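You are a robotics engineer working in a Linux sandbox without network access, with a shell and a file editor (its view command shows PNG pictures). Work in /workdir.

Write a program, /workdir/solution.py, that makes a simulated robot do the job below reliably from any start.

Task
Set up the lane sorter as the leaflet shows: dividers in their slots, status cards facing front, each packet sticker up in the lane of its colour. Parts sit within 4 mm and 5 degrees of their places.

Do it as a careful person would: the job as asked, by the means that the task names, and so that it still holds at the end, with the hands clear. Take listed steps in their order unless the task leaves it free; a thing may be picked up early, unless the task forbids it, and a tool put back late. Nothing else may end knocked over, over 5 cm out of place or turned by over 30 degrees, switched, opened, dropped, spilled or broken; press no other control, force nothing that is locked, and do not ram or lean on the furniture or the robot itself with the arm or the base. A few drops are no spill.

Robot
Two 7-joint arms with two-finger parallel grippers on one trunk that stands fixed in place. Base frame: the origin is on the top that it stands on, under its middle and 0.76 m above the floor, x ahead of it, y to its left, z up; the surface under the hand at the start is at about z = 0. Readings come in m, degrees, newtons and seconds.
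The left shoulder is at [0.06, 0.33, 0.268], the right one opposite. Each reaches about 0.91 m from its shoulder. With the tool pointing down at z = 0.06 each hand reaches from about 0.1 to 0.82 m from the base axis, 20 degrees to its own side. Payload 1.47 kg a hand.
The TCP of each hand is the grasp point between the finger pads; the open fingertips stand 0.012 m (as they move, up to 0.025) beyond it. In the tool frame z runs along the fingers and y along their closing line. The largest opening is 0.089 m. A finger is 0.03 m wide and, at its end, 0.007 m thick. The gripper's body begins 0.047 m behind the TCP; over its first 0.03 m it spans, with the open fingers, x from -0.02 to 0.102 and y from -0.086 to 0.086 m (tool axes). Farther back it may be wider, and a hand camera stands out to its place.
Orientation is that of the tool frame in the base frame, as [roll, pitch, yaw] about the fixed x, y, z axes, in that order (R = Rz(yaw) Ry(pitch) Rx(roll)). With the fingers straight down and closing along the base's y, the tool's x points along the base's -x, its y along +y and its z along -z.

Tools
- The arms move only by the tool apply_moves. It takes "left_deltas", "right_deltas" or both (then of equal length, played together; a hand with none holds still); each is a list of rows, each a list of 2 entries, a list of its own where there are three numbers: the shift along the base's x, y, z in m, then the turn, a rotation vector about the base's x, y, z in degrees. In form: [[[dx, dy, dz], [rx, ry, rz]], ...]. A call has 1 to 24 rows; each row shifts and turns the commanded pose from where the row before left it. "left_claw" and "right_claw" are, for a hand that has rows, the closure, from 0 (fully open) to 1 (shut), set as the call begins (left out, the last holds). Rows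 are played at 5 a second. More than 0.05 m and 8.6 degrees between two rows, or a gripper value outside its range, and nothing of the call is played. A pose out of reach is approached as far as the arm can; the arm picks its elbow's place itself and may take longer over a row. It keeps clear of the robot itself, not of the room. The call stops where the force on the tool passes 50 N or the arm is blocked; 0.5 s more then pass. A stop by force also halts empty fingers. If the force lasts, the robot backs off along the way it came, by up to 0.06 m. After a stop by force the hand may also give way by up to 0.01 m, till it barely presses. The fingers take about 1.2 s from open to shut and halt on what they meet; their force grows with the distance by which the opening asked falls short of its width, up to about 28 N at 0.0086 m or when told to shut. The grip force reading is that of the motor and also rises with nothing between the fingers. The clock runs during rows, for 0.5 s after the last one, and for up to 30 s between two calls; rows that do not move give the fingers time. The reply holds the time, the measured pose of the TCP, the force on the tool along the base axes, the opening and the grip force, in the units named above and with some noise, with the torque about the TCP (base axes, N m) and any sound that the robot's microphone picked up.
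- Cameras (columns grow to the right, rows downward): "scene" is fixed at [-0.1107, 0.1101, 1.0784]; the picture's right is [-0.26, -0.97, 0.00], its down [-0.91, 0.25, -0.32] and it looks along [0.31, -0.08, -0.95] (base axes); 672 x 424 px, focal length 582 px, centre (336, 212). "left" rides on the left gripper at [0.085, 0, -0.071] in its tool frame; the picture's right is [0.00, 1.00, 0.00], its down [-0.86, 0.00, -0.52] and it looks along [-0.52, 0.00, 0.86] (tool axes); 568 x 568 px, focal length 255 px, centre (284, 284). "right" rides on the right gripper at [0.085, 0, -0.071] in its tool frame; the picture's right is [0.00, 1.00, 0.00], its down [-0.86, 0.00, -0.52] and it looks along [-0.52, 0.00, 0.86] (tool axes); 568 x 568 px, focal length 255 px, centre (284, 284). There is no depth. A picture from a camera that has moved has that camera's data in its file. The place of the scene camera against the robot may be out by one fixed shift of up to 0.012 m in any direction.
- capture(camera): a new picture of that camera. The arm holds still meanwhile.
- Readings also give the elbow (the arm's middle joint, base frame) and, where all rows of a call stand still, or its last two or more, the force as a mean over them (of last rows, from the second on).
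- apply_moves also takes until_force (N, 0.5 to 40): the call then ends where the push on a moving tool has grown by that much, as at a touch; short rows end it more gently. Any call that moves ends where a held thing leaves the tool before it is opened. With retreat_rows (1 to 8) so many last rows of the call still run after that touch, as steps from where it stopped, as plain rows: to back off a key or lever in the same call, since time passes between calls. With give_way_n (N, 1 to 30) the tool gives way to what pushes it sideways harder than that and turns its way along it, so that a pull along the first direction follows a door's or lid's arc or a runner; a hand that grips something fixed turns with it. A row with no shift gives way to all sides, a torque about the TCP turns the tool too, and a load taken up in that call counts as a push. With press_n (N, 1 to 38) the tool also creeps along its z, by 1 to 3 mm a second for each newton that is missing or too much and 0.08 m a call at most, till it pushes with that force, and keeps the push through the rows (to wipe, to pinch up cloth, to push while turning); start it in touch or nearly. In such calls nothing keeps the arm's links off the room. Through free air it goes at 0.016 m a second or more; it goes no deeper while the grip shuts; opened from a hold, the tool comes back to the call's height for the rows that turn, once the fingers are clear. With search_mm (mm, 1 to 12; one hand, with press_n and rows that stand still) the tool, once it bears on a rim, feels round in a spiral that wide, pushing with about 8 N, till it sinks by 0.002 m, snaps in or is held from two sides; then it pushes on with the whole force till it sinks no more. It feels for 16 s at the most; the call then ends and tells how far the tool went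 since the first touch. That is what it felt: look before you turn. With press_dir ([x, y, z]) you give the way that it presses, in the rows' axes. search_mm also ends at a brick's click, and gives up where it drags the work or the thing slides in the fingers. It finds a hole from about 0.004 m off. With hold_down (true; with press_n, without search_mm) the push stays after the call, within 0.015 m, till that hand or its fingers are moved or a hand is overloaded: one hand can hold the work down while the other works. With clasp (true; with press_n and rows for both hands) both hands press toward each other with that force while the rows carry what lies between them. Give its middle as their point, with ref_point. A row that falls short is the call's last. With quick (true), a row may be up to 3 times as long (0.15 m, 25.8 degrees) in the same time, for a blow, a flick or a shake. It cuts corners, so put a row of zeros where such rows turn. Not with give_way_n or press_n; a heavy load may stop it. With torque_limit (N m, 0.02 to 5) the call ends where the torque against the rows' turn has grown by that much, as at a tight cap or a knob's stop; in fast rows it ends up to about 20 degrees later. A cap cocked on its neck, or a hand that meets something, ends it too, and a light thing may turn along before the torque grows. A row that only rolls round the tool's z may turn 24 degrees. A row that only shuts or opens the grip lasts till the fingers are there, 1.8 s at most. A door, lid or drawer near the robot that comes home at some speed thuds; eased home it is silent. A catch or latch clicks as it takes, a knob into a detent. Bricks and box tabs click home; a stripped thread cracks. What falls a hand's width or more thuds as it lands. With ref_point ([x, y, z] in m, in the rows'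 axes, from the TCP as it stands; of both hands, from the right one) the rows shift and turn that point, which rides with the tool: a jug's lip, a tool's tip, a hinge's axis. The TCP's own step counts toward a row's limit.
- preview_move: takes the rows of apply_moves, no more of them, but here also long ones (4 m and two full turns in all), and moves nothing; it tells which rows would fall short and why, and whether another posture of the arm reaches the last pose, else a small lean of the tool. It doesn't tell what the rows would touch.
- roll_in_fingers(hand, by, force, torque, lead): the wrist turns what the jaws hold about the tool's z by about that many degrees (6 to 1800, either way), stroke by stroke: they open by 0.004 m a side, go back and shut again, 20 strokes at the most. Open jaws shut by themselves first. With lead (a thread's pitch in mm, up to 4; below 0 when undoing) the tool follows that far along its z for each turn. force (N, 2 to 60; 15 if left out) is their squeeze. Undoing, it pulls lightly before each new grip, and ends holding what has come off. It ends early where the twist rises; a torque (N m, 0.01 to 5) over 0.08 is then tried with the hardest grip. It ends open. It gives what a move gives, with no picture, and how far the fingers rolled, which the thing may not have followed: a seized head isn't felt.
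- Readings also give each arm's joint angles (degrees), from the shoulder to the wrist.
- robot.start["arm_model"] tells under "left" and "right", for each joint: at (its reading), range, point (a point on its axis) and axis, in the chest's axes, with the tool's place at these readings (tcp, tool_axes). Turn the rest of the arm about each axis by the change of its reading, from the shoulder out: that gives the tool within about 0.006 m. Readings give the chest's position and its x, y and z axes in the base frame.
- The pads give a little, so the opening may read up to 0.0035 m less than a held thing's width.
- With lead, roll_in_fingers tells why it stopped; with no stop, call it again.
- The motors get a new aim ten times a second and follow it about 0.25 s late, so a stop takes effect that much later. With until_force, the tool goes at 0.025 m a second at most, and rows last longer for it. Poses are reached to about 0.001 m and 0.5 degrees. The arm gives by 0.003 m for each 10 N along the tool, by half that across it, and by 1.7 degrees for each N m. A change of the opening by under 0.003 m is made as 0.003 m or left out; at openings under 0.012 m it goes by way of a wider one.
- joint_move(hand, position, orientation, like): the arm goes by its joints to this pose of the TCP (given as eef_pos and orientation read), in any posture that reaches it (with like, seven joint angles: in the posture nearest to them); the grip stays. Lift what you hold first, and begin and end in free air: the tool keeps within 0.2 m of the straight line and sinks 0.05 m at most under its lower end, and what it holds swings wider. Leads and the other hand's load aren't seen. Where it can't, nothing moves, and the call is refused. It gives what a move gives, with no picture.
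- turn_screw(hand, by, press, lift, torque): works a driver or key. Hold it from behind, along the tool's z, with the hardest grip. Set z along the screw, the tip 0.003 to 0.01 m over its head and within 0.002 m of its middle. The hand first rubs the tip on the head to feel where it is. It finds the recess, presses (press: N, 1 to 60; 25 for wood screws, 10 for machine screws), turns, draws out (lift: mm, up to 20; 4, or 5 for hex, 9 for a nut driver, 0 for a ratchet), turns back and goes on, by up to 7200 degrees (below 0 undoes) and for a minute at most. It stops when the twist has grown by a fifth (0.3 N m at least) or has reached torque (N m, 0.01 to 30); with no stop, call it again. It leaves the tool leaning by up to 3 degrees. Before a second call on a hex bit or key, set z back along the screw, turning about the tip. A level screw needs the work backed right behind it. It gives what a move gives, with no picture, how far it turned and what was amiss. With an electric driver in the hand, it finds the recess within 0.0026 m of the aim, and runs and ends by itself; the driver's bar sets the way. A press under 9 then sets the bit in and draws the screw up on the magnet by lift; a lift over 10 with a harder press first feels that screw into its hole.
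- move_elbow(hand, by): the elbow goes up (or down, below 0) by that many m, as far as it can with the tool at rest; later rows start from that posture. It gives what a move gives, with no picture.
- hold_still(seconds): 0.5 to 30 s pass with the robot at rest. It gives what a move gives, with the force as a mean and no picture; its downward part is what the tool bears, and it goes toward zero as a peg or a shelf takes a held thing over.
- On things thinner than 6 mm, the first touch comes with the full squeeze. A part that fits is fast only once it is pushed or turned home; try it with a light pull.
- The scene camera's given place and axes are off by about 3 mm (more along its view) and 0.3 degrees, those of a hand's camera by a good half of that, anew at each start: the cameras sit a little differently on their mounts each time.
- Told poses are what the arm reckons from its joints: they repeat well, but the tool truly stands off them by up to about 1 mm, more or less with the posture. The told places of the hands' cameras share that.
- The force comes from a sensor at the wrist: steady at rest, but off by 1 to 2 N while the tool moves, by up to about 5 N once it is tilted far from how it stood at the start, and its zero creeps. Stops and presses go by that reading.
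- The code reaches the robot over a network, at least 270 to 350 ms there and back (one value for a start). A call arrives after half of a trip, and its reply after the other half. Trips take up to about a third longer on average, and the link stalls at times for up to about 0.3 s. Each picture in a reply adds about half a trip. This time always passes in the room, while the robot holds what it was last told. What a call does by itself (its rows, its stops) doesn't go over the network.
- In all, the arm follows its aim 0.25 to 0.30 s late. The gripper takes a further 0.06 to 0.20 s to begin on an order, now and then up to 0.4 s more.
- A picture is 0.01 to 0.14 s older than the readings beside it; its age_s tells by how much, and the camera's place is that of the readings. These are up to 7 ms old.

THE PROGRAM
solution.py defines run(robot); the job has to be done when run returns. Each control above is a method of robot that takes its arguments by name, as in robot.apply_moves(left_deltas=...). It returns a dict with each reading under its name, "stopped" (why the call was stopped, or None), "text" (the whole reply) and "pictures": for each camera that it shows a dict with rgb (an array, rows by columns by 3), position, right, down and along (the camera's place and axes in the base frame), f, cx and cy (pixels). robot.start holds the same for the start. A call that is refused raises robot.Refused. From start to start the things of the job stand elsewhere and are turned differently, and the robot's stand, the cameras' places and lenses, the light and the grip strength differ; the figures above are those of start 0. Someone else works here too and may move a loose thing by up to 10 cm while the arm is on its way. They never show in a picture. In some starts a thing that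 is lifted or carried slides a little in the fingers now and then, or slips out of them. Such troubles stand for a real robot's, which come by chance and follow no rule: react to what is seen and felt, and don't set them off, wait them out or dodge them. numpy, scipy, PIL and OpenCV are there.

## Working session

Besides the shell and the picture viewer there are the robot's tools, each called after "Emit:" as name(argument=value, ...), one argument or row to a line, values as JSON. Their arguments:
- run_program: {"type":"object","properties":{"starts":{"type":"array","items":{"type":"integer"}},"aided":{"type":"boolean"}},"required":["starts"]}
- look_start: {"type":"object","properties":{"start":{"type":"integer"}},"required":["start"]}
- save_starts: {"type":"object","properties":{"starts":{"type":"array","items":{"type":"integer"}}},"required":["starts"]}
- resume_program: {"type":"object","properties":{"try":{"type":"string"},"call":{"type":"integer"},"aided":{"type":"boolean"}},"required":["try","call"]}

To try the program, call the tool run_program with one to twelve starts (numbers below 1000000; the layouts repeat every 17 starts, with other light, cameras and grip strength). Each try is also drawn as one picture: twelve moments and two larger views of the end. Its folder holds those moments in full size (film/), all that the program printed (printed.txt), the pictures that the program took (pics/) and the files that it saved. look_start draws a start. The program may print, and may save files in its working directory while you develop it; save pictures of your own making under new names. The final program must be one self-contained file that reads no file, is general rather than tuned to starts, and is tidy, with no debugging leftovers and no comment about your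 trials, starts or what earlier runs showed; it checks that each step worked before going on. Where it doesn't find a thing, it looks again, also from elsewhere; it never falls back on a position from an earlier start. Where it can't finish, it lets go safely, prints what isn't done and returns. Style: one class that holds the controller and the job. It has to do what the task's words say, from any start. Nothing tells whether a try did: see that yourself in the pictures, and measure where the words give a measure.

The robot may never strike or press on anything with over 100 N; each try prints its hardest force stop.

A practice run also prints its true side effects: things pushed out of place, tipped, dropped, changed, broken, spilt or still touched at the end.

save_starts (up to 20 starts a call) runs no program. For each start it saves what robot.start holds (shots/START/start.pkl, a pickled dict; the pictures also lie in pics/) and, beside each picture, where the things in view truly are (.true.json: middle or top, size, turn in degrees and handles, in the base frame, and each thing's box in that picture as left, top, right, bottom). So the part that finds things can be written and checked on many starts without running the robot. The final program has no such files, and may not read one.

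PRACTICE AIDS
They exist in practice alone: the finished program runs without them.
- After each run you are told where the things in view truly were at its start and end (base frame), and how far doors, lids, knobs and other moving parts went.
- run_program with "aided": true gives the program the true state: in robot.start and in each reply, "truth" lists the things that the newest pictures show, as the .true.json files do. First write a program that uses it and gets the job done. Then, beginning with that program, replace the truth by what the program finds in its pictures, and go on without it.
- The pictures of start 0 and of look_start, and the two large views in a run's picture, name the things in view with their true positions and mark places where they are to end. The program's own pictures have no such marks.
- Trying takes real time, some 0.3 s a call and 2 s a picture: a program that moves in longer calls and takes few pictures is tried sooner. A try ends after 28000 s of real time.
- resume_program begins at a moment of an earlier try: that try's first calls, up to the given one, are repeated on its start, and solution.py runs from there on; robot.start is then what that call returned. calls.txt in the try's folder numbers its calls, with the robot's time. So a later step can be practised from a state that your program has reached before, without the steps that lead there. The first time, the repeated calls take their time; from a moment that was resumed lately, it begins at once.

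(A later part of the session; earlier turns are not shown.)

```bash
cd /workdir; ls; ls dev; wc -l dev/core.py; sed -n 1,420p dev/core.py
```

```text
dev
pics
runs
shots
solution.py
start0
view
aided1.py
ba.pkl
ba_base.py
ba_views.pkl
build.sh
core.py
ed.py
explib.py
geo.py
hold.py
leaf.py
lg.sh
mont.py
moves.py
off.py
rp.py
show.py
sum.py
tri.py
virt.py
wrap.py
1061 dev/core.py
"""Set up the lane sorter as its leaflet shows: dividers, then status cards, then packets.

Every thing is modelled as a few convex blocks. It is found in the hand cameras' pictures by
trying poses against colour maps, and measured by fitting its edges to those in the picture.
Poses are 4 x 4 matrices in m; the sizes of the things are listed in mm.
"""
from contextlib import suppress
from itertools import permutations, product
from types import SimpleNamespace as Record

import cv2
import numpy as np
from scipy.optimize import least_squares
from scipy.spatial.transform import Rotation

MM = 0.001
X, Y, Z, YAW, PITCH, ROLL = range(6)

# Rough colour of each kind of surface.
LOOKS = {
    'table': (55, 58, 66), 'grey': (180, 180, 180), 'black': (28, 28, 28),
    'paper': (220, 220, 220), 'rim': (195, 205, 220), 'clear': (80, 80, 80),
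    'kraft': (175, 140, 85), 'yellow': (220, 190, 35), 'blue': (75, 135, 220),
    'green': (65, 175, 85), 'red': (220, 70, 60),
}
LOOK_NAMES = list(LOOKS)
PALETTE = np.array(list(LOOKS.values()), float)
COLOURS = ('yellow', 'blue', 'green', 'red')

# The sorter: x runs from the low front wall to the card holders, y to the left.
FLOOR = 14.5
LANES = (142.5, 47.5, -47.5, -142.5)
DIVIDER_SEATS = (-95, 0, 95)
CARD_SEAT_X, CARD_SEAT_Z = 85, 75
CLEARANCES = {'divider': 0.095, 'card': 0.055, 'packet': 0.045}
# Shifts, along and across the fingers, with which a part is offered to its seat.
SEAT_TRIALS = ((0, 0), (1.5, 0), (-1.5, 0), (0, 1), (0, -1), (3, 0), (-3, 0))
# The rack's slots, the packets (length, width, height) and the leaflet's view from above.
DIVIDER_SLOTS = [(0, y, 9) for y in (5, 50, 95)]
CARD_SLOTS = [(x, -68.5, 9) for x in (-75, -25, 25, 75)]
PACKETS = {'yellow': (124, 52, 40), 'blue': (130, 50, 31),
           'green': (120, 54, 35), 'red': (126, 48, 46)}
TRAY_FLOOR = 4
PRINT_CONTRAST = 0.19
LEAFLET_LEAN = 60
LEAFLET_STICKERS = [(54.5, y) for y in (-89.4, -118.9, -148.5, -178.0)]

# A hand's frame is the tool's, flipped so that z points up and the camera sits at -x.
TOOL_DOWN = np.diag([-1.0, 1.0, -1.0])
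FULL_OPENING = 0.089
FINGER_THICKNESS = 0.008
SHOULDER_X, SHOULDER_Y = 0.06, 0.33
WRIST_MIDDLE = -15
CARRY_Z = 0.22
OPEN_X = 0.26  # from here outward a hand can turn without meeting the robot

BLOCK_FACES = ((0, 1, 3, 2), (4, 6, 7, 5), (0, 4, 5, 1), (2, 3, 7, 6), (0, 2, 6, 4), (1, 5, 7, 3))
BLOCK_EDGES = [(a, a + bit) for a in range(8) for bit in (1, 2, 4) if not a & bit]


class LaneSorterJob:
    """The controller and the job."""

    def __init__(self, robot):
        self.robot = robot
        self.left, self.right = (
            Record(side=side, sign=sign, parent=None, load=None, mount=np.zeros(6))
            for side, sign in (('left', 1), ('right', -1)))
        self.take_readings(robot.start)
        self.failed_grips = set()
        self.base = self.model_base()
        self.rack = self.model_rack()
        self.leaflet = self.model_leaflet()
        self.dividers = [self.model_divider(number) for number in (1, 2, 3)]
        self.cards = {colour: self.model_card(colour) for colour in COLOURS}
        self.packets = {colour: self.model_packet(colour) for colour in COLOURS}
        self.parts = [*self.dividers, *self.cards.values(), *self.packets.values()]

    # ---- The job ---------------------------------------------------------------------------

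    def run(self):
        try:
            self.prepare()
            for _ in range(3):
                for part in self.parts:
                    if not part.done:
                        self.install(part)
                if self.inspect():
                    break
        except (RuntimeError, self.robot.Refused) as trouble:
            print(f'Stopped: {trouble}.')
        self.finish()

    def prepare(self):
        """Find the sorter, read the leaflet and give each part its seat."""
        self.use(self.right)
        self.locate(self.right, self.base, (0.29, 0.0))
        self.calibrate(self.right)
        order = self.read_leaflet()
        print('Lanes from left to right:', ', '.join(order))
        for divider, y in zip(self.dividers, DIVIDER_SEATS):
            divider.seat = self.pose_mm(0, y, FLOOR)
        for colour, y in zip(order, LANES):
            self.cards[colour].seat = self.pose_mm(CARD_SEAT_X, y, CARD_SEAT_Z)
            self.packets[colour].seat = self.pose_mm(0, y, FLOOR)
        # Tallest packet first: it can be gripped over the top of any that lies close by.
        self.parts = [*self.dividers, *(self.cards[colour] for colour in order),
                      *sorted(self.packets.values(), key=lambda packet: -packet.height)]
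        self.use(self.left)
        self.calibrate(self.left)

    def calibrate(self, hand):
        """Learn how the hand's camera sits on its mount, from three views of the sorter."""
        for attempt in range(3):
            x, y = self.base.local[:2, 3]
            views, poses = [], []
            for aside, z, yaw in ((0.06, 0.22, 30), (0, 0.28, 120), (-0.06, 0.22, 210)):
                self.travel(hand, self.pose(max(x, OPEN_X), y + hand.sign * aside, z,
                                            hand.sign * (yaw + 15 * attempt)))
                views.append(self.look(hand))
                if self.track(self.base, views[-1]):
                    poses.append(self.base.local)
            if len(poses) == 3 and all(self.difference(poses[0], pose)[0] < 0.012
                                       for pose in poses):
                self.refine(self.base, views, (X, Y, YAW), hand)
                if self.refine(self.base, views, (X, Y, YAW), hand) > self.base.agreement:
                    return
            hand.mount = np.zeros(6)
            self.locate(hand, self.base, (x, y))
        raise RuntimeError(f'the views of the {hand.side} camera do not agree')

    def read_leaflet(self):
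        """The colours of the lanes from left to right, from the leaflet's view from above."""
        x, y = self.base.local[:2, 3]
        for ahead, aside in ((0.14, -0.05), (0.2, -0.1), (0.08, 0.05), (0.14, -0.2), (0.14, 0.2)):
            self.travel(self.right, self.pose(min(x + ahead, 0.48), y + aside, 0.32, 0, -20))
            view = self.look(self.right)
            if not self.search(self.leaflet, view, (x + 0.2, y), 0.22):
                continue
            maps = self.colour_maps(view)
            pixels = self.project(view, self.carry(self.leaflet.local, self.leaflet.stickers))
            for order in permutations(COLOURS):
                if all(self.lookup(maps[colour], pixel) > 0.3
                       for colour, pixel in zip(order, pixels)):
                    return order
        raise RuntimeError('the leaflet cannot be read')

    def install(self, part):
        """Bring a part to its seat; after any trouble look for it anew and start over."""
        lost = part.local is None
        for _ in range(8):
            hand = part.hand
            self.use(hand)
            if lost:
                self.find(hand, part)
            try:
                self.pick(hand, part)
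                self.place(hand, part)
                part.done = self.check(hand, part)
                if part.done:
                    return
                print(f'The {part.name} does not sit right yet.')
                lost = False
            except RuntimeError as trouble:
                print(f'The {part.name}: {trouble}.')
                self.put_back(hand)
                lost = part.hand is hand
        raise RuntimeError(f'the {part.name} will not go to its seat')

    def pick(self, hand, part):
        """Measure a part from above, go down round it, grip it and lift it."""
        self.choose_grip(hand, part)
        view = self.look_at(hand, part)
        if not self.track(part, view, (X, Y, YAW, part.tilt)):
            raise RuntimeError('it is not where it was')
        if part.kind == 'card':
            self.turn_by_print(part, view)
            self.choose_grip(hand, part)
        left, right = self.finger_margins(part, view)
        opening = part.width + left + right
        aim = part.grip @ self.pose(y=(left - right) / 2)
        self.come_over(hand, part, self.where(part) @ aim, 0.04, opening)
        self.confirm(hand, part)
        goal = self.upright(self.where(part) @ aim)
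        if self.feel_down(hand, goal, 3) and hand.local[Z, 3] > goal[Z, 3] + 0.004:
            if abs(left - right) > 0.002:
                self.draw_aside(hand, part, np.sign(left - right))
            raise RuntimeError('the fingers met something')
        self.confirm(hand, part)
        self.squeeze(hand, part)
        if not self.holds(hand, part):
            self.set_opening(hand, opening)
            raise RuntimeError('the grip missed')
        part.origin = Record(parent=part.parent, local=part.local)
        self.attach(part, hand)
        hand.load = part
        # The fingers centre the part and square it up.
        along, _, up = self.carry(part.local, part.grip[:3, 3])
        part.local = self.pose(along, 0, up) @ np.linalg.inv(part.grip)
        self.move(hand, self.upright(hand.local, rise=0.035), step=0.015)

    def confirm(self, hand, part):
        """Make sure from close by that the part stands in line between the fingers."""
        free = {'divider': (Y, YAW), 'card': (X, YAW), 'packet': (X, Y, YAW)}[part.kind]
        if not self.track(part, self.look(hand), (*free, part.tilt), reach=5):
            raise RuntimeError('it is not between the fingers')

    def place(self, hand, part):
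        """Lower the held part into its seat, and let go once it bears there."""
        for attempt, (along, across) in enumerate(SEAT_TRIALS):
            goal = self.where(self.base) @ part.seat @ np.linalg.inv(part.local)
            viewpoint = self.upright(goal, CARRY_Z)
            if part.kind == 'card':
                viewpoint[:2, 3] += 0.4 * (self.base.local[:2, 3] - viewpoint[:2, 3])
            self.travel(hand, viewpoint)
            if not self.track(self.base, self.look(hand)):
                self.locate(hand, self.base, self.base.local[:2, 3])
                continue
            goal = self.where(self.base) @ part.seat @ np.linalg.inv(part.local)
            goal = goal @ self.pose_mm(along, across)
            self.come_over(hand, part, goal, CLEARANCES[part.kind])
            touched = self.feel_down(hand, self.pose(z=-0.006) @ goal,
                                     3 if part.kind == 'packet' else 5)
            # A part that has slid down in the fingers bears early; the check after it tells.
            allowance = 0.011 if part.kind == 'packet' or attempt == 0 else 0.022
            if touched and hand.local[Z, 3] < goal[Z, 3] + allowance:
                self.let_go(hand, self.base)
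                return
            print(f'The {part.name} did not come to rest in its seat; lifting it again.')
        raise RuntimeError('it does not go in')

    def check(self, hand, part):
        """Look at a part that was just let go, and say whether it sits in its seat."""
        return self.is_seated(part, self.look_at(hand, part), 0.0025)

    def is_seated(self, part, view, tolerance):
        before = part.local
        if part.kind == 'packet':
            seen = self.track(part, view, (X, Y, YAW, Z))
        else:
            part.local = part.seat
            seen = self.track(part, view, (Z, PITCH) if part.kind == 'divider' else (Z, ROLL))
            if part.kind == 'card':
                self.turn_by_print(part, view)
        if not seen:
            part.local = before
        *aside, up = part.local[:3, 3] - part.seat[:3, 3]
        turn = self.difference(part.local, part.seat)[1]
        down = up < (0.003 if part.kind == 'card' else 0.006)
        return seen and down and np.hypot(*aside) < tolerance and turn < 3.5

    def inspect(self):
        """Look into each lane once more, and mark what has left its seat as not done."""
        hand = self.right
        self.use(hand)
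        confirmed = set()
        for packet in self.packets.values():
            view = self.look_at(hand, packet)
            confirmed |= {part.name for part in self.parts
                          if abs(part.seat[Y, 3] - packet.seat[Y, 3]) < 0.05
                          and self.is_seated(part, view, 0.0035)}
        for part in self.parts:
            if part.name not in confirmed:
                self.use(part.hand)
                part.done = self.is_seated(part, self.look_at(part.hand, part), 0.0035)
        return all(part.done for part in self.parts)

    def finish(self):
        for hand in (self.left, self.right):
            try:
                self.put_back(hand)
                self.park(hand)
            except (RuntimeError, self.robot.Refused) as trouble:
                print(f'The {hand.side} hand could not be cleared away: {trouble}.')
        undone = [part.name for part in self.parts if not part.done]
        print('Not done: ' + ', '.join(undone) if undone else 'The lane sorter is set up.')

    # ---- Looking for things ----------------------------------------------------------------

    def locate(self, hand, thing, centre, z=0.0):
        """Search for a thing round a point, from one viewpoint after another."""
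        x, y = centre
        for aside, height, yaw in ((0, 0.34, 20), (0, 0.3, 110), (0, 0.32, 200),
                                   (-0.15, 0.36, 160), (0.12, 0.38, 60)):
            self.travel(hand, self.pose(np.clip(x, OPEN_X, 0.42), y + hand.sign * aside, height,
                                        hand.sign * yaw))
            if self.search(thing, self.look(hand), centre, 0.24, z):
                return
        raise RuntimeError(f'the {thing.name} is not to be seen')

    def find(self, hand, part):
        """Find a part that is still to be installed."""
        middle = self.base.local[:2, 3]
        if part.kind == 'packet':
            centre = middle + (0.08, -0.33) if part.local is None else self.where(part)[:2, 3]
            self.locate(hand, part, centre, TRAY_FLOOR * MM)
            self.attach(part, self.base)
            if (np.abs(part.local[:2, 3]) < (0.09, 0.2)).all():
                part.local[Z, 3] = FLOOR * MM
            else:
                self.attach(part, None)
            return
        centre = middle + (0.06, 0.35) if self.rack.local is None else self.rack.local[:2, 3]
        self.locate(hand, self.rack, centre)
        for aside, yaw in ((-0.04, 180), (0.02, 150), (-0.08, 90)):
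            x, y = self.rack.local[:2, 3]
            self.travel(hand, self.pose(max(x, OPEN_X), y + aside, CARRY_Z, yaw))
            view = self.look(hand)
            self.track(self.rack, view)
            if self.take_stock(view, part):
                return
        raise RuntimeError(f'the {part.name} is not in the rack')

    def take_stock(self, view, wanted):
        """Tell the plates that are not yet installed their slots; say whether one is the wanted."""
        waiting = [part for part in self.parts if part.kind != 'packet' and not part.done]
        for part in waiting:
            part.parent, part.local = self.rack, None
        slots = list(DIVIDER_SLOTS)
        for part in waiting:
            if part.kind == 'card':
                poses = [self.rack.local @ self.pose_mm(*slot) for slot in CARD_SLOTS]
                places = np.array([(*pose[:2, 3], self.angles(pose)[0]) for pose in poses])
                scores = self.probe(part, view, places, poses[0][Z, 3])
                choices = [CARD_SLOTS[index] for index in np.argsort(-scores)]
            else:
                choices = slots
            while choices and part.local is None:
                part.local = self.pose_mm(*choices.pop(0))
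                if not self.track(part, view):
                    part.local = None
        return wanted.local is not None

    def look_at(self, hand, part):
        """A view of a part from above, of a plate from a little aside; it finds the sorter too."""
        for _ in range(3):
            viewpoint = self.upright(self.where(part) @ part.grip, CARRY_Z)
            if part.kind != 'packet':
                centre = self.base.local[:2, 3] if part.parent is self.base else (1, 0)
                aside = viewpoint[:2, Y] * 0.06
                viewpoint[:2, 3] += aside * np.copysign(1, aside @ (centre - viewpoint[:2, 3]))
            self.travel(hand, viewpoint, FULL_OPENING if part.kind == 'packet' else None)
            view = self.look(hand)
            if part.parent is not self.base or self.track(self.base, view):
                return view
            self.locate(hand, self.base, self.base.local[:2, 3])
        raise RuntimeError('the sorter cannot be made out')

    # ---- Gripping --------------------------------------------------------------------------

    def choose_grip(self, hand, part):
        """Choose the hand's pose in the part's frame to suit both taking it and seating it."""
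        seats = [part.seat]
        if part.kind == 'divider':
            seats.append(part.seat @ self.pose(yaw=180))
        choices = []
        for grip, seat in product(part.grips, seats):
            ends = self.upright(self.where(part) @ grip), self.base.local @ seat @ grip
            over_cards = (seat @ grip)[X, X] < -0.5 and any(c.done for c in self.cards.values())
            if not over_cards and (hand.side, id(grip)) not in self.failed_grips:
                strain = sum(self.strain(hand, end) for end in ends) + 1500 * abs(grip[X, 3])
                choices.append((strain, grip, seat, ends))
        for _, grip, seat, ends in sorted(choices, key=lambda choice: choice[0]):
            if all(self.plan(hand, end)[1] for end in ends):
                part.grip, part.seat = grip, seat
                return
        part.hand = self.other(hand)
        raise RuntimeError(f'it is out of the reach of the {hand.side} hand')

    def finger_margins(self, part, view):
        """How wide of a part to keep the fingers, on its left and on its right."""
        if part.kind != 'packet':
            return 0.01, 0.01
        if part.parent is self.base:
            return 0.004, 0.004
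        pose = self.where(part) @ part.grip
        room = {1: np.inf, -1: np.inf}
        for other in self.packets.values():
            if other is part or other.done:
                continue
            tracked = other.local is not None and self.track(other, view)
            if tracked or self.search(other, view, pose[:2, 3], 0.2, TRAY_FLOOR * MM):
                x, y, _ = self.carry(np.linalg.inv(pose) @ self.where(other), other.points).T
                for side in room:
                    beside = side * y[(np.abs(x) < 0.02) & (side * y > 0)]
                    room[side] = (beside - part.width / 2).min(initial=room[side])
        return [np.clip((room[side] - FINGER_THICKNESS) / 2, 0.002, 0.012) for side in room]

    def draw_aside(self, hand, part, side):
        """With a finger resting on a lower neighbour, draw the packet away by its upper edge."""
        self.move(hand, self.upright(hand.local, rise=0.0015))
        self.squeeze(hand, part)
        if self.holds(hand, part):
            self.move(hand, hand.local @ self.pose(y=side * 0.01), step=0.005, until_force=5)
        self.set_opening(hand, part.width + 0.008)

    def squeeze(self, hand, part):
        self.set_opening(hand, part.width - 0.006 if part.kind == 'packet' else 0)

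    def set_opening(self, hand, opening):
        self.move(hand, hand.local, opening=opening)

    @staticmethod
    def holds(hand, part):
        return max(part.width - 0.0045, 0.001) < hand.opening < part.width + 0.004

    def let_go(self, hand, support):
        part, hand.load = hand.load, None
        self.attach(part, support)
        self.set_opening(hand, part.width + (0.005 if part.kind == 'packet' else 0.018))

    def put_back(self, hand):
        """Set down what the hand still holds where it was taken from."""
        part = hand.load
        if part is None:
            return
        support = part.origin.parent
        pose = part.origin.local if support is None else support.local @ part.origin.local
        goal = pose @ np.linalg.inv(part.local)
        self.come_over(hand, part, goal, 0.06)
```

```bash
cd /workdir; sed -n 420,760p dev/core.py
```

```text
        self.come_over(hand, part, goal, 0.06)
        self.feel_down(hand, self.pose(z=-0.006) @ goal, 3)
        self.let_go(hand, support)

    # ---- Poses -----------------------------------------------------------------------------

    @staticmethod
    def pose(x=0.0, y=0.0, z=0.0, yaw=0.0, pitch=0.0, roll=0.0):
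        matrix = np.eye(4)
        matrix[:3, :3] = Rotation.from_euler('ZYX', (yaw, pitch, roll), degrees=True).as_matrix()
        matrix[:3, 3] = x, y, z
        return matrix

    def pose_mm(self, x=0.0, y=0.0, z=0.0, *angles):
        return self.pose(x * MM, y * MM, z * MM, *angles)

    @staticmethod
    def angles(pose):
        """Yaw, pitch and roll of a pose."""
        return Rotation.from_matrix(pose[:3, :3]).as_euler('ZYX', degrees=True)

    @staticmethod
    def carry(pose, points):
        return points @ pose[:3, :3].T + pose[:3, 3]

    @staticmethod
    def difference(first, second):
        """Distance (m) and turn (degrees) between two poses."""
        turn = Rotation.from_matrix(first[:3, :3].T @ second[:3, :3]).magnitude()
        return np.linalg.norm(first[:3, 3] - second[:3, 3]), np.degrees(turn)

    def where(self, thing):
        """Pose in the robot's frame; a thing rides with its parent: rack, sorter or hand."""
        return thing.local if thing.parent is None else self.where(thing.parent) @ thing.local

    def attach(self, thing, parent):
        pose = self.where(thing)
        thing.parent = parent
        thing.local = pose if parent is None else np.linalg.inv(self.where(parent)) @ pose

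    # ---- Models ----------------------------------------------------------------------------

    @staticmethod
    def block(xs, ys, zs):
        return np.array(list(product(sorted(xs), sorted(ys), sorted(zs))), float)

    @staticmethod
    def fence(xs, ys, z, margin):
        """Pairs of points, just inside and just outside a rectangle's sides."""
        steps = (np.arange(8) + 1) / 9
        pairs = []
        for step, side in product(steps, (0, 1)):
            inward = margin * np.array((1, -1)) * (1 - 2 * side)
            pairs.append([(xs[side] + d, np.interp(step, (0, 1), ys), z) for d in inward])
            pairs.append([(np.interp(step, (0, 1), xs), ys[side] + d, z) for d in inward])
        return np.array(pairs)

    @staticmethod
    def model(name, blocks, probes, agreement=0.5, corner_radius=0, thin=False, **details):
        """A thing made of blocks (corners, look or six looks), with probes to find it by.

        A probe is a colour map's name, a weight, and pairs of points of which the first
        is higher in that map than the second. Agreement is the share of its edges that
        must show in a picture for it to count as seen. Of a thin thing, only the outline is used.
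        """
        planes, looks, points, directions = [], [], [], []
        for corners, look in blocks:
            faces = corners[np.array(BLOCK_FACES)] * MM
            normals = np.cross(faces[:, 2] - faces[:, 0], faces[:, 3] - faces[:, 1])
            normals /= np.linalg.norm(normals, axis=1, keepdims=True)
            planes.append(np.c_[normals, -(normals * faces.mean(1)).sum(1)])
            looks.append([LOOK_NAMES.index(each) for each in np.broadcast_to(look, 6)])
            for start, end in corners[np.array(BLOCK_EDGES)]:
                length = np.linalg.norm(end - start)
                straight = length - 2 * corner_radius
                count = int(straight / 4)
                for step in range(count):
                    direction = (end - start) / length
                    distance = corner_radius + straight * (step + 0.5) / count
                    points.append((start + direction * distance) * MM)
                    directions.append(direction)
        return Record(
            name=name, parent=None, local=None, planes=np.array(planes), looks=np.array(looks),
            corners=np.concatenate([corners for corners, _ in blocks]) * MM,
            points=np.array(points), directions=np.array(directions), agreement=agreement,
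            thin=thin,
            probes=[(key, weight, np.array(pairs, float) * MM) for key, weight, pairs in probes],
            **details)

    def model_base(self):
        blocks = [(self.block((-88, 90), (-198, 198), (0, FLOOR)), 'grey'),
                  (self.block((-88, -80), (-198, 198), (FLOOR, 28)), 'grey'),
                  (self.block((80, 90), (-198, 198), (FLOOR, 75.5)), 'grey')]
        for side in (-1, 1):
            wall = self.block((-80, 80), (190 * side, 198 * side), (FLOOR, 70))
            wall[[1, 3], Z] = 40
            blocks.append((wall, 'grey'))
        for y in DIVIDER_SEATS:
            blocks.append((self.block((-80, -71), (y - 5.6, y + 5.6), (FLOOR, 40)), 'black'))
            blocks.append((self.block((71, 80), (y - 5.6, y + 5.6), (FLOOR, 56)), 'black'))
        for y in LANES:
            blocks.append((self.block((86.5, 90), (y - 43.5, y + 43.5), (75.5, 105)), 'black'))
            blocks.append((self.block((80, 86.5), (y - 36, y + 36), (75.5, 80)), 'black'))
            for side in (-1, 1):
                post = self.block((80, 86.5), (y + 36 * side, y + 43.5 * side), (75.5, 104))
                blocks.append((post, 'black'))
        walls = self.fence((-88, 86), (-198, 198), 0, 12)
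        walls[..., Z] = np.interp(walls[..., X], (-76, -60, 74), (28, 44, 74))
        holders = [((55, y + d, 50), (86, y + d, 92)) for y in LANES for d in (-25, 25)]
        ribs = [((x, y + d, z), (x, y, z))
                for y in DIVIDER_SEATS for d in (-25, 25) for x, z in ((-75, 36), (75, 48))]
        probes = [('light', 0.65, walls), ('light', 0.2, holders), ('light', 0.15, ribs)]
        return self.model('sorter base', blocks, probes)

    def model_rack(self):
        blocks = [(self.block((-100, 100), (-115, 115), (8.8, 9)), 'kraft')]
        for (x, y, z), side in product(CARD_SLOTS, (-1, 1)):
            clip = self.block((x + 1.5 * side, x + 5.5 * side), (y - 31, y + 31), (z, z + 18))
            blocks.append((clip, 'kraft'))
        cards = [((x, y + d, z + 45), (x, d - y, z + 45))
                 for x, y, z in CARD_SLOTS for d in (-20, 20)]
        probes = [('kraft', 0.7, self.fence((-100, 100), (-115, 115), 9, 10)),
                  ('vivid', 0.3, cards)]
        return self.model('rack', blocks, probes, agreement=0.3)

    def model_leaflet(self):
        """The sheet leans back from its lower edge, which is at the origin."""
        lean = self.pose(z=8, pitch=-LEAFLET_LEAN)
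        sheet = self.carry(lean, self.block((0, 297), (-210, 210), (-1, 0)))
        border = self.carry(lean, self.fence((0, 297), (-210, 210), 0, 14))
        stickers = self.carry(lean, np.array([(*spot, 0) for spot in LEAFLET_STICKERS])) * MM
        return self.model('leaflet', [(sheet, 'paper')], [('light', 1, border)], agreement=0.15,
                          stickers=stickers)

    def model_divider(self, number):
        plate = self.block((-79, 79), (-1.5, 1.5), (0, 65))
        looks = ('rim', 'rim', 'clear', 'clear', 'rim', 'rim')
        return self.model(f'divider {number}', [(plate, looks)], [], corner_radius=6,
                          kind='divider', hand=self.left, width=0.003, height=0.065,
                          grips=[self.pose_mm(0, 0, 66, yaw) for yaw in (0, 180)],
                          tilt=ROLL, done=False)

    def model_card(self, colour):
        """The print is on the face toward -x."""
        plate = self.block((-1, 1), (-39, 39), (0, 60))
        border = self.fence((-39, 39), (15, 60), 0, 8)[..., (Z, X, Y)]
        return self.model(f'{colour} card', [(plate, colour)], [(colour, 1, border)], thin=True,
                          kind='card', hand=self.left, width=0.002, height=0.06,
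                          grips=[self.pose_mm(0, 0, 63, yaw) for yaw in (90, 270)],
                          tilt=PITCH, done=False)

    def model_packet(self, colour):
        """The sticker is at the end toward -x, the white label at the other."""
        length, width, height = PACKETS[colour]
        sticker = -0.243 * length + np.array((-23, 23)), (-21, 21)
        label = 0.228 * length + np.array((-28, 28)), (-18, 18)
        # The card is rounded and dented, so its outline lies a little inside the full size.
        x, y = length / 2 - 0.8, width / 2 - 0.8
        box = self.block((-x, x), (-y, y), (0, height))
        blocks = [(box, 'kraft'), (self.block(*sticker, (height, height + 0.1)), colour),
                  (self.block(*label, (height, height + 0.1)), 'paper')]
        probes = [(colour, 0.6, self.fence(*sticker, height, 6)),
                  ('light', 0.4, self.fence(*label, height, 5))]
        depth = max(12, height - 22)
        grip_z = (height - depth) * MM + self.fingertip(width * MM)
        return self.model(f'{colour} packet', blocks, probes,
                          kind='packet', hand=self.right, width=width * MM, height=height * MM,
                          grips=[self.pose(ahead, 0, grip_z) for ahead in (0, 0.02, 0.04)],
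                          tilt=Z, done=False)

    @staticmethod
    def fingertip(opening):
        """How far the fingertips stand beyond the TCP at this opening."""
        return np.sqrt(0.055 ** 2 - (opening / 2 - 0.009) ** 2) - 0.0299

    # ---- Pictures --------------------------------------------------------------------------

    def look(self, hand):
        """A new view of the hand's camera, with a mask of what the gripper leaves free."""
        self.take_readings(self.robot.hold_still(seconds=0.5))
        picture = self.robot.capture(camera=hand.side)['pictures'][hand.side]
        told = np.eye(4)
        axes = np.array([picture['right'], picture['down'], picture['along']], float).T
        told[:3, :3] = Rotation.from_matrix(axes).as_matrix()
        told[:3, 3] = picture['position']
        image = cv2.GaussianBlur(picture['rgb'].astype(np.float32), (0, 0), 0.7)
        view = Record(hand=hand, told=told, image=image, focal=picture['f'], maps=None,
                      centre=np.array([picture['cx'], picture['cy']]) - 0.5)
        half, tip = hand.opening / 2, -self.fingertip(hand.opening)
        knuckle = tip + 0.061
        pieces = [self.block((-0.021, 0.02), (-0.04, 0.04), (0.047, 0.07))]
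        for side in (-1, 1):
            finger = self.block((-0.016, 0.016), (0, 1), (tip, tip + 0.036))
            finger[:, Y] = side * (half + np.tile((0, 0, 0.008, 0.017), 2))
            link = self.block((-0.016, 0.016), (0, 1), (tip + 0.036, knuckle + 0.012))
            link[:, Y] = side * np.tile((half, 0.008, half + 0.026, half + 0.034), 2)
            pieces += [finger, link]
        blocked = np.zeros(image.shape[:2], np.uint8)
        for piece in pieces:
            pixels = self.project(view, self.carry(hand.local, piece))
            cv2.fillConvexPoly(blocked, cv2.convexHull(pixels.round().astype(np.int32)), 1)
        blocked[int(view.centre[1] + 0.70 * view.focal):] = 1
        blocked[0] = blocked[:, 0] = blocked[:, -1] = 1
        view.free = cv2.dilate(blocked, np.ones((13, 13), np.uint8)) == 0
        return view

    def camera(self, view):
        """The camera's pose: the told one, corrected by how it sits on its mount."""
        return view.told @ self.pose_mm(*view.hand.mount)

    def project(self, view, points):
        camera = self.camera(view)
        seen = (points - camera[:3, 3]) @ camera[:3, :3]
        return seen[..., :2] / np.maximum(seen[..., 2:], 1e-4) * view.focal + view.centre

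    @staticmethod
    def lookup(array, pixels):
        """Nearest values; pixels outside the picture take those of its border."""
        rows = np.clip(pixels[..., 1] + 0.5, 0, array.shape[0] - 1).astype(int)
        columns = np.clip(pixels[..., 0] + 0.5, 0, array.shape[1] - 1).astype(int)
        return array[rows, columns]

    @staticmethod
    def chroma(rgb):
        return (rgb - rgb.mean(-1, keepdims=True)) / (rgb.sum(-1, keepdims=True) + 20)

    def colour_maps(self, view):
        """How much each pixel looks like each colour, like kraft, and light (0 to about 1)."""
        if view.maps is None:
            image = cv2.GaussianBlur(view.image, (0, 0), 1.0)
            chroma = self.chroma(image)
            view.maps = {}
            for name in (*COLOURS, 'kraft'):
                wanted = self.chroma(np.array(LOOKS[name], np.float32))
                size = np.linalg.norm(wanted)
                along = chroma @ wanted / size
                across = np.sqrt(np.maximum((chroma ** 2).sum(-1) - along ** 2, 0))
                view.maps[name] = np.clip((along - 1.5 * across) / size, 0, 1)
            view.maps['vivid'] = np.max([view.maps[name] for name in COLOURS], axis=0)
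            view.maps['light'] = 0.5 * np.log(image.min(-1) + 15)
            for values in view.maps.values():
                values[~view.free] = np.nan
        return view.maps

    def cast(self, view, pixels):
        """Depth, look and normal of the known surface that shows at each of these pixels."""
        camera = self.camera(view)
        rays = np.c_[(pixels - view.centre) / view.focal, np.ones(len(pixels))] @ camera[:3, :3].T
        depth = np.full(len(pixels), np.inf)
        look = np.full(len(pixels), LOOK_NAMES.index('table'))
        normal = np.zeros((len(pixels), 3))
        for thing in (self.base, self.rack, self.leaflet, *self.parts):
            if thing.local is None:
                continue
            inverse = np.linalg.inv(self.where(thing))
            height = thing.planes @ (inverse @ camera[:, 3])
            slope = (thing.planes[..., :3] @ (inverse[:3, :3] @ rays.T)) + 1e-12
            reach = -height[..., None] / slope
            entries = np.where(slope < 0, reach, -np.inf)
            entry, leave = entries.max(1), np.where(slope > 0, reach, np.inf).min(1)
            entry[(entry > leave) | (entry < 0)] = np.inf
            hit = np.flatnonzero(entry.min(0) < depth)
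            block = entry[:, hit].argmin(0)
            face = entries[block, :, hit].argmax(1)
            depth[hit] = entry[block, hit]
            look[hit] = thing.looks[block, face]
            normal[hit] = thing.planes[block, face, :3] @ inverse[:3, :3]
        return depth, look, normal

    def unhidden(self, view, points):
        """Indices of the points that neither the gripper nor a known thing hides."""
        pixels = self.project(view, points)
        free = np.flatnonzero(self.lookup(view.free, pixels))
        camera = self.camera(view)
        depth = (points[free] - camera[:3, 3]) @ camera[:3, 2]
        return free[self.cast(view, pixels[free])[0] > depth - 0.0005]

    def outline(self, view, thing):
        """The thing's edge points in sight, each with the change of colour to expect across it."""
        pose = self.where(thing)
        seen = self.unhidden(view, self.carry(pose, thing.points))
        points = thing.points[seen]
        pixels = self.project(view, self.carry(pose, points))
        along = self.project(view, self.carry(pose, points + MM * thing.directions[seen])) - pixels
        length = np.linalg.norm(along, axis=1)
        normals = along[:, ::-1] * (-1, 1) / (length[:, None] + 1e-9)
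        ahead, behind = (self.cast(view, pixels + side * normals) for side in (0.8, -0.8))
        level = (ahead[2] * behind[2]).sum(1) > 0.99
        level &= np.isclose(ahead[0], behind[0], atol=0.004)
        first, second = PALETTE[ahead[1]], PALETTE[behind[1]]
        plain = (ahead[1] == behind[1]) & (level | (first.max(1) < 75) | thing.thin)
        hue = self.chroma(first) - self.chroma(second)
        tinted = np.linalg.norm(hue, axis=1) > 0.1
        hue[level] = (first - second)[level]
        hue /= np.linalg.norm(hue, axis=1, keepdims=True) + 1e-9
        shade = np.log(first.sum(1) / second.sum(1))
        weights = np.where(tinted[:, None], hue, np.where(shade < 0, -1, 1)[:, None] / 3)
        signed = tinted | (np.abs(shade) > 0.9)
        # What borders on black may lie in its shadow.
        sure = signed & (tinted | (np.minimum(first.max(1), second.max(1)) > 40))
        keep = (length > 0.25) & ~plain
        return Record(view=view, points=points[keep], normals=normals[keep],
                      weights=weights[keep], signed=signed[keep], sure=sure[keep],
                      axis=np.abs(thing.directions[seen][keep]).argmax(1))

    def edge_pixels(self, outline, pose):
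        return self.project(outline.view, self.carry(pose, outline.points))

    def edge_strength(self, outline, pose, radius):
        """Contrast of the expected kind at half-pixel steps across each edge point."""
        offsets = np.arange(-radius - 1, radius + 1.1, 0.5)
        line = (self.edge_pixels(outline, pose)[:, None]
                + offsets[:, None] * outline.normals[:, None])
        along = (outline.normals[:, ::-1] * (1, -1))[:, None]
        colours = sum(cv2.remap(outline.view.image, (line + step * along).astype(np.float32), None,
                                cv2.INTER_LINEAR) for step in (-1.5, 0, 1.5)) / 3
        profile = (colours * outline.weights[:, None]).sum(-1)
        level = colours.mean((1, 2))[:, None] + 25
        change = (profile[:, 4:] - profile[:, :-4]) / level
        return np.where(outline.signed[:, None], np.maximum(change, 0), np.abs(change))

    def nearest_edges(self, outline, pose, radius):
        """Offset (pixels) and strength of the picture's edge that goes with each edge point."""
        strength = self.edge_strength(outline, pose, radius + 0.5)
        before, middle, after = strength[:, :-2], strength[:, 1:-1], strength[:, 2:]
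        offsets = np.arange(-radius, radius + 0.1, 0.5)
        peaks = middle * ((middle >= before) & (middle > after))
        best = (np.arange(len(peaks)), (peaks * np.exp(-(offsets / radius) ** 2)).argmax(1))
        bend = np.minimum(before[best] - 2 * middle[best] + after[best], -1e-6)
        fraction = np.clip((before[best] - after[best]) / (2 * bend), -1, 1)
        return offsets[best[1]] + 0.5 * fraction, peaks[best]

    # ---- Finding and measuring -------------------------------------------------------------

    def shift(self, thing, free, steps):
        """A small move in the thing's frame; a step is a mm, or the turn that moves its end so."""
        size = np.abs(thing.corners).max() / MM
        values = np.zeros(6)
        values[list(free)] = steps
        return self.pose_mm(*values[:3], *np.degrees(values[3:] / size))
```

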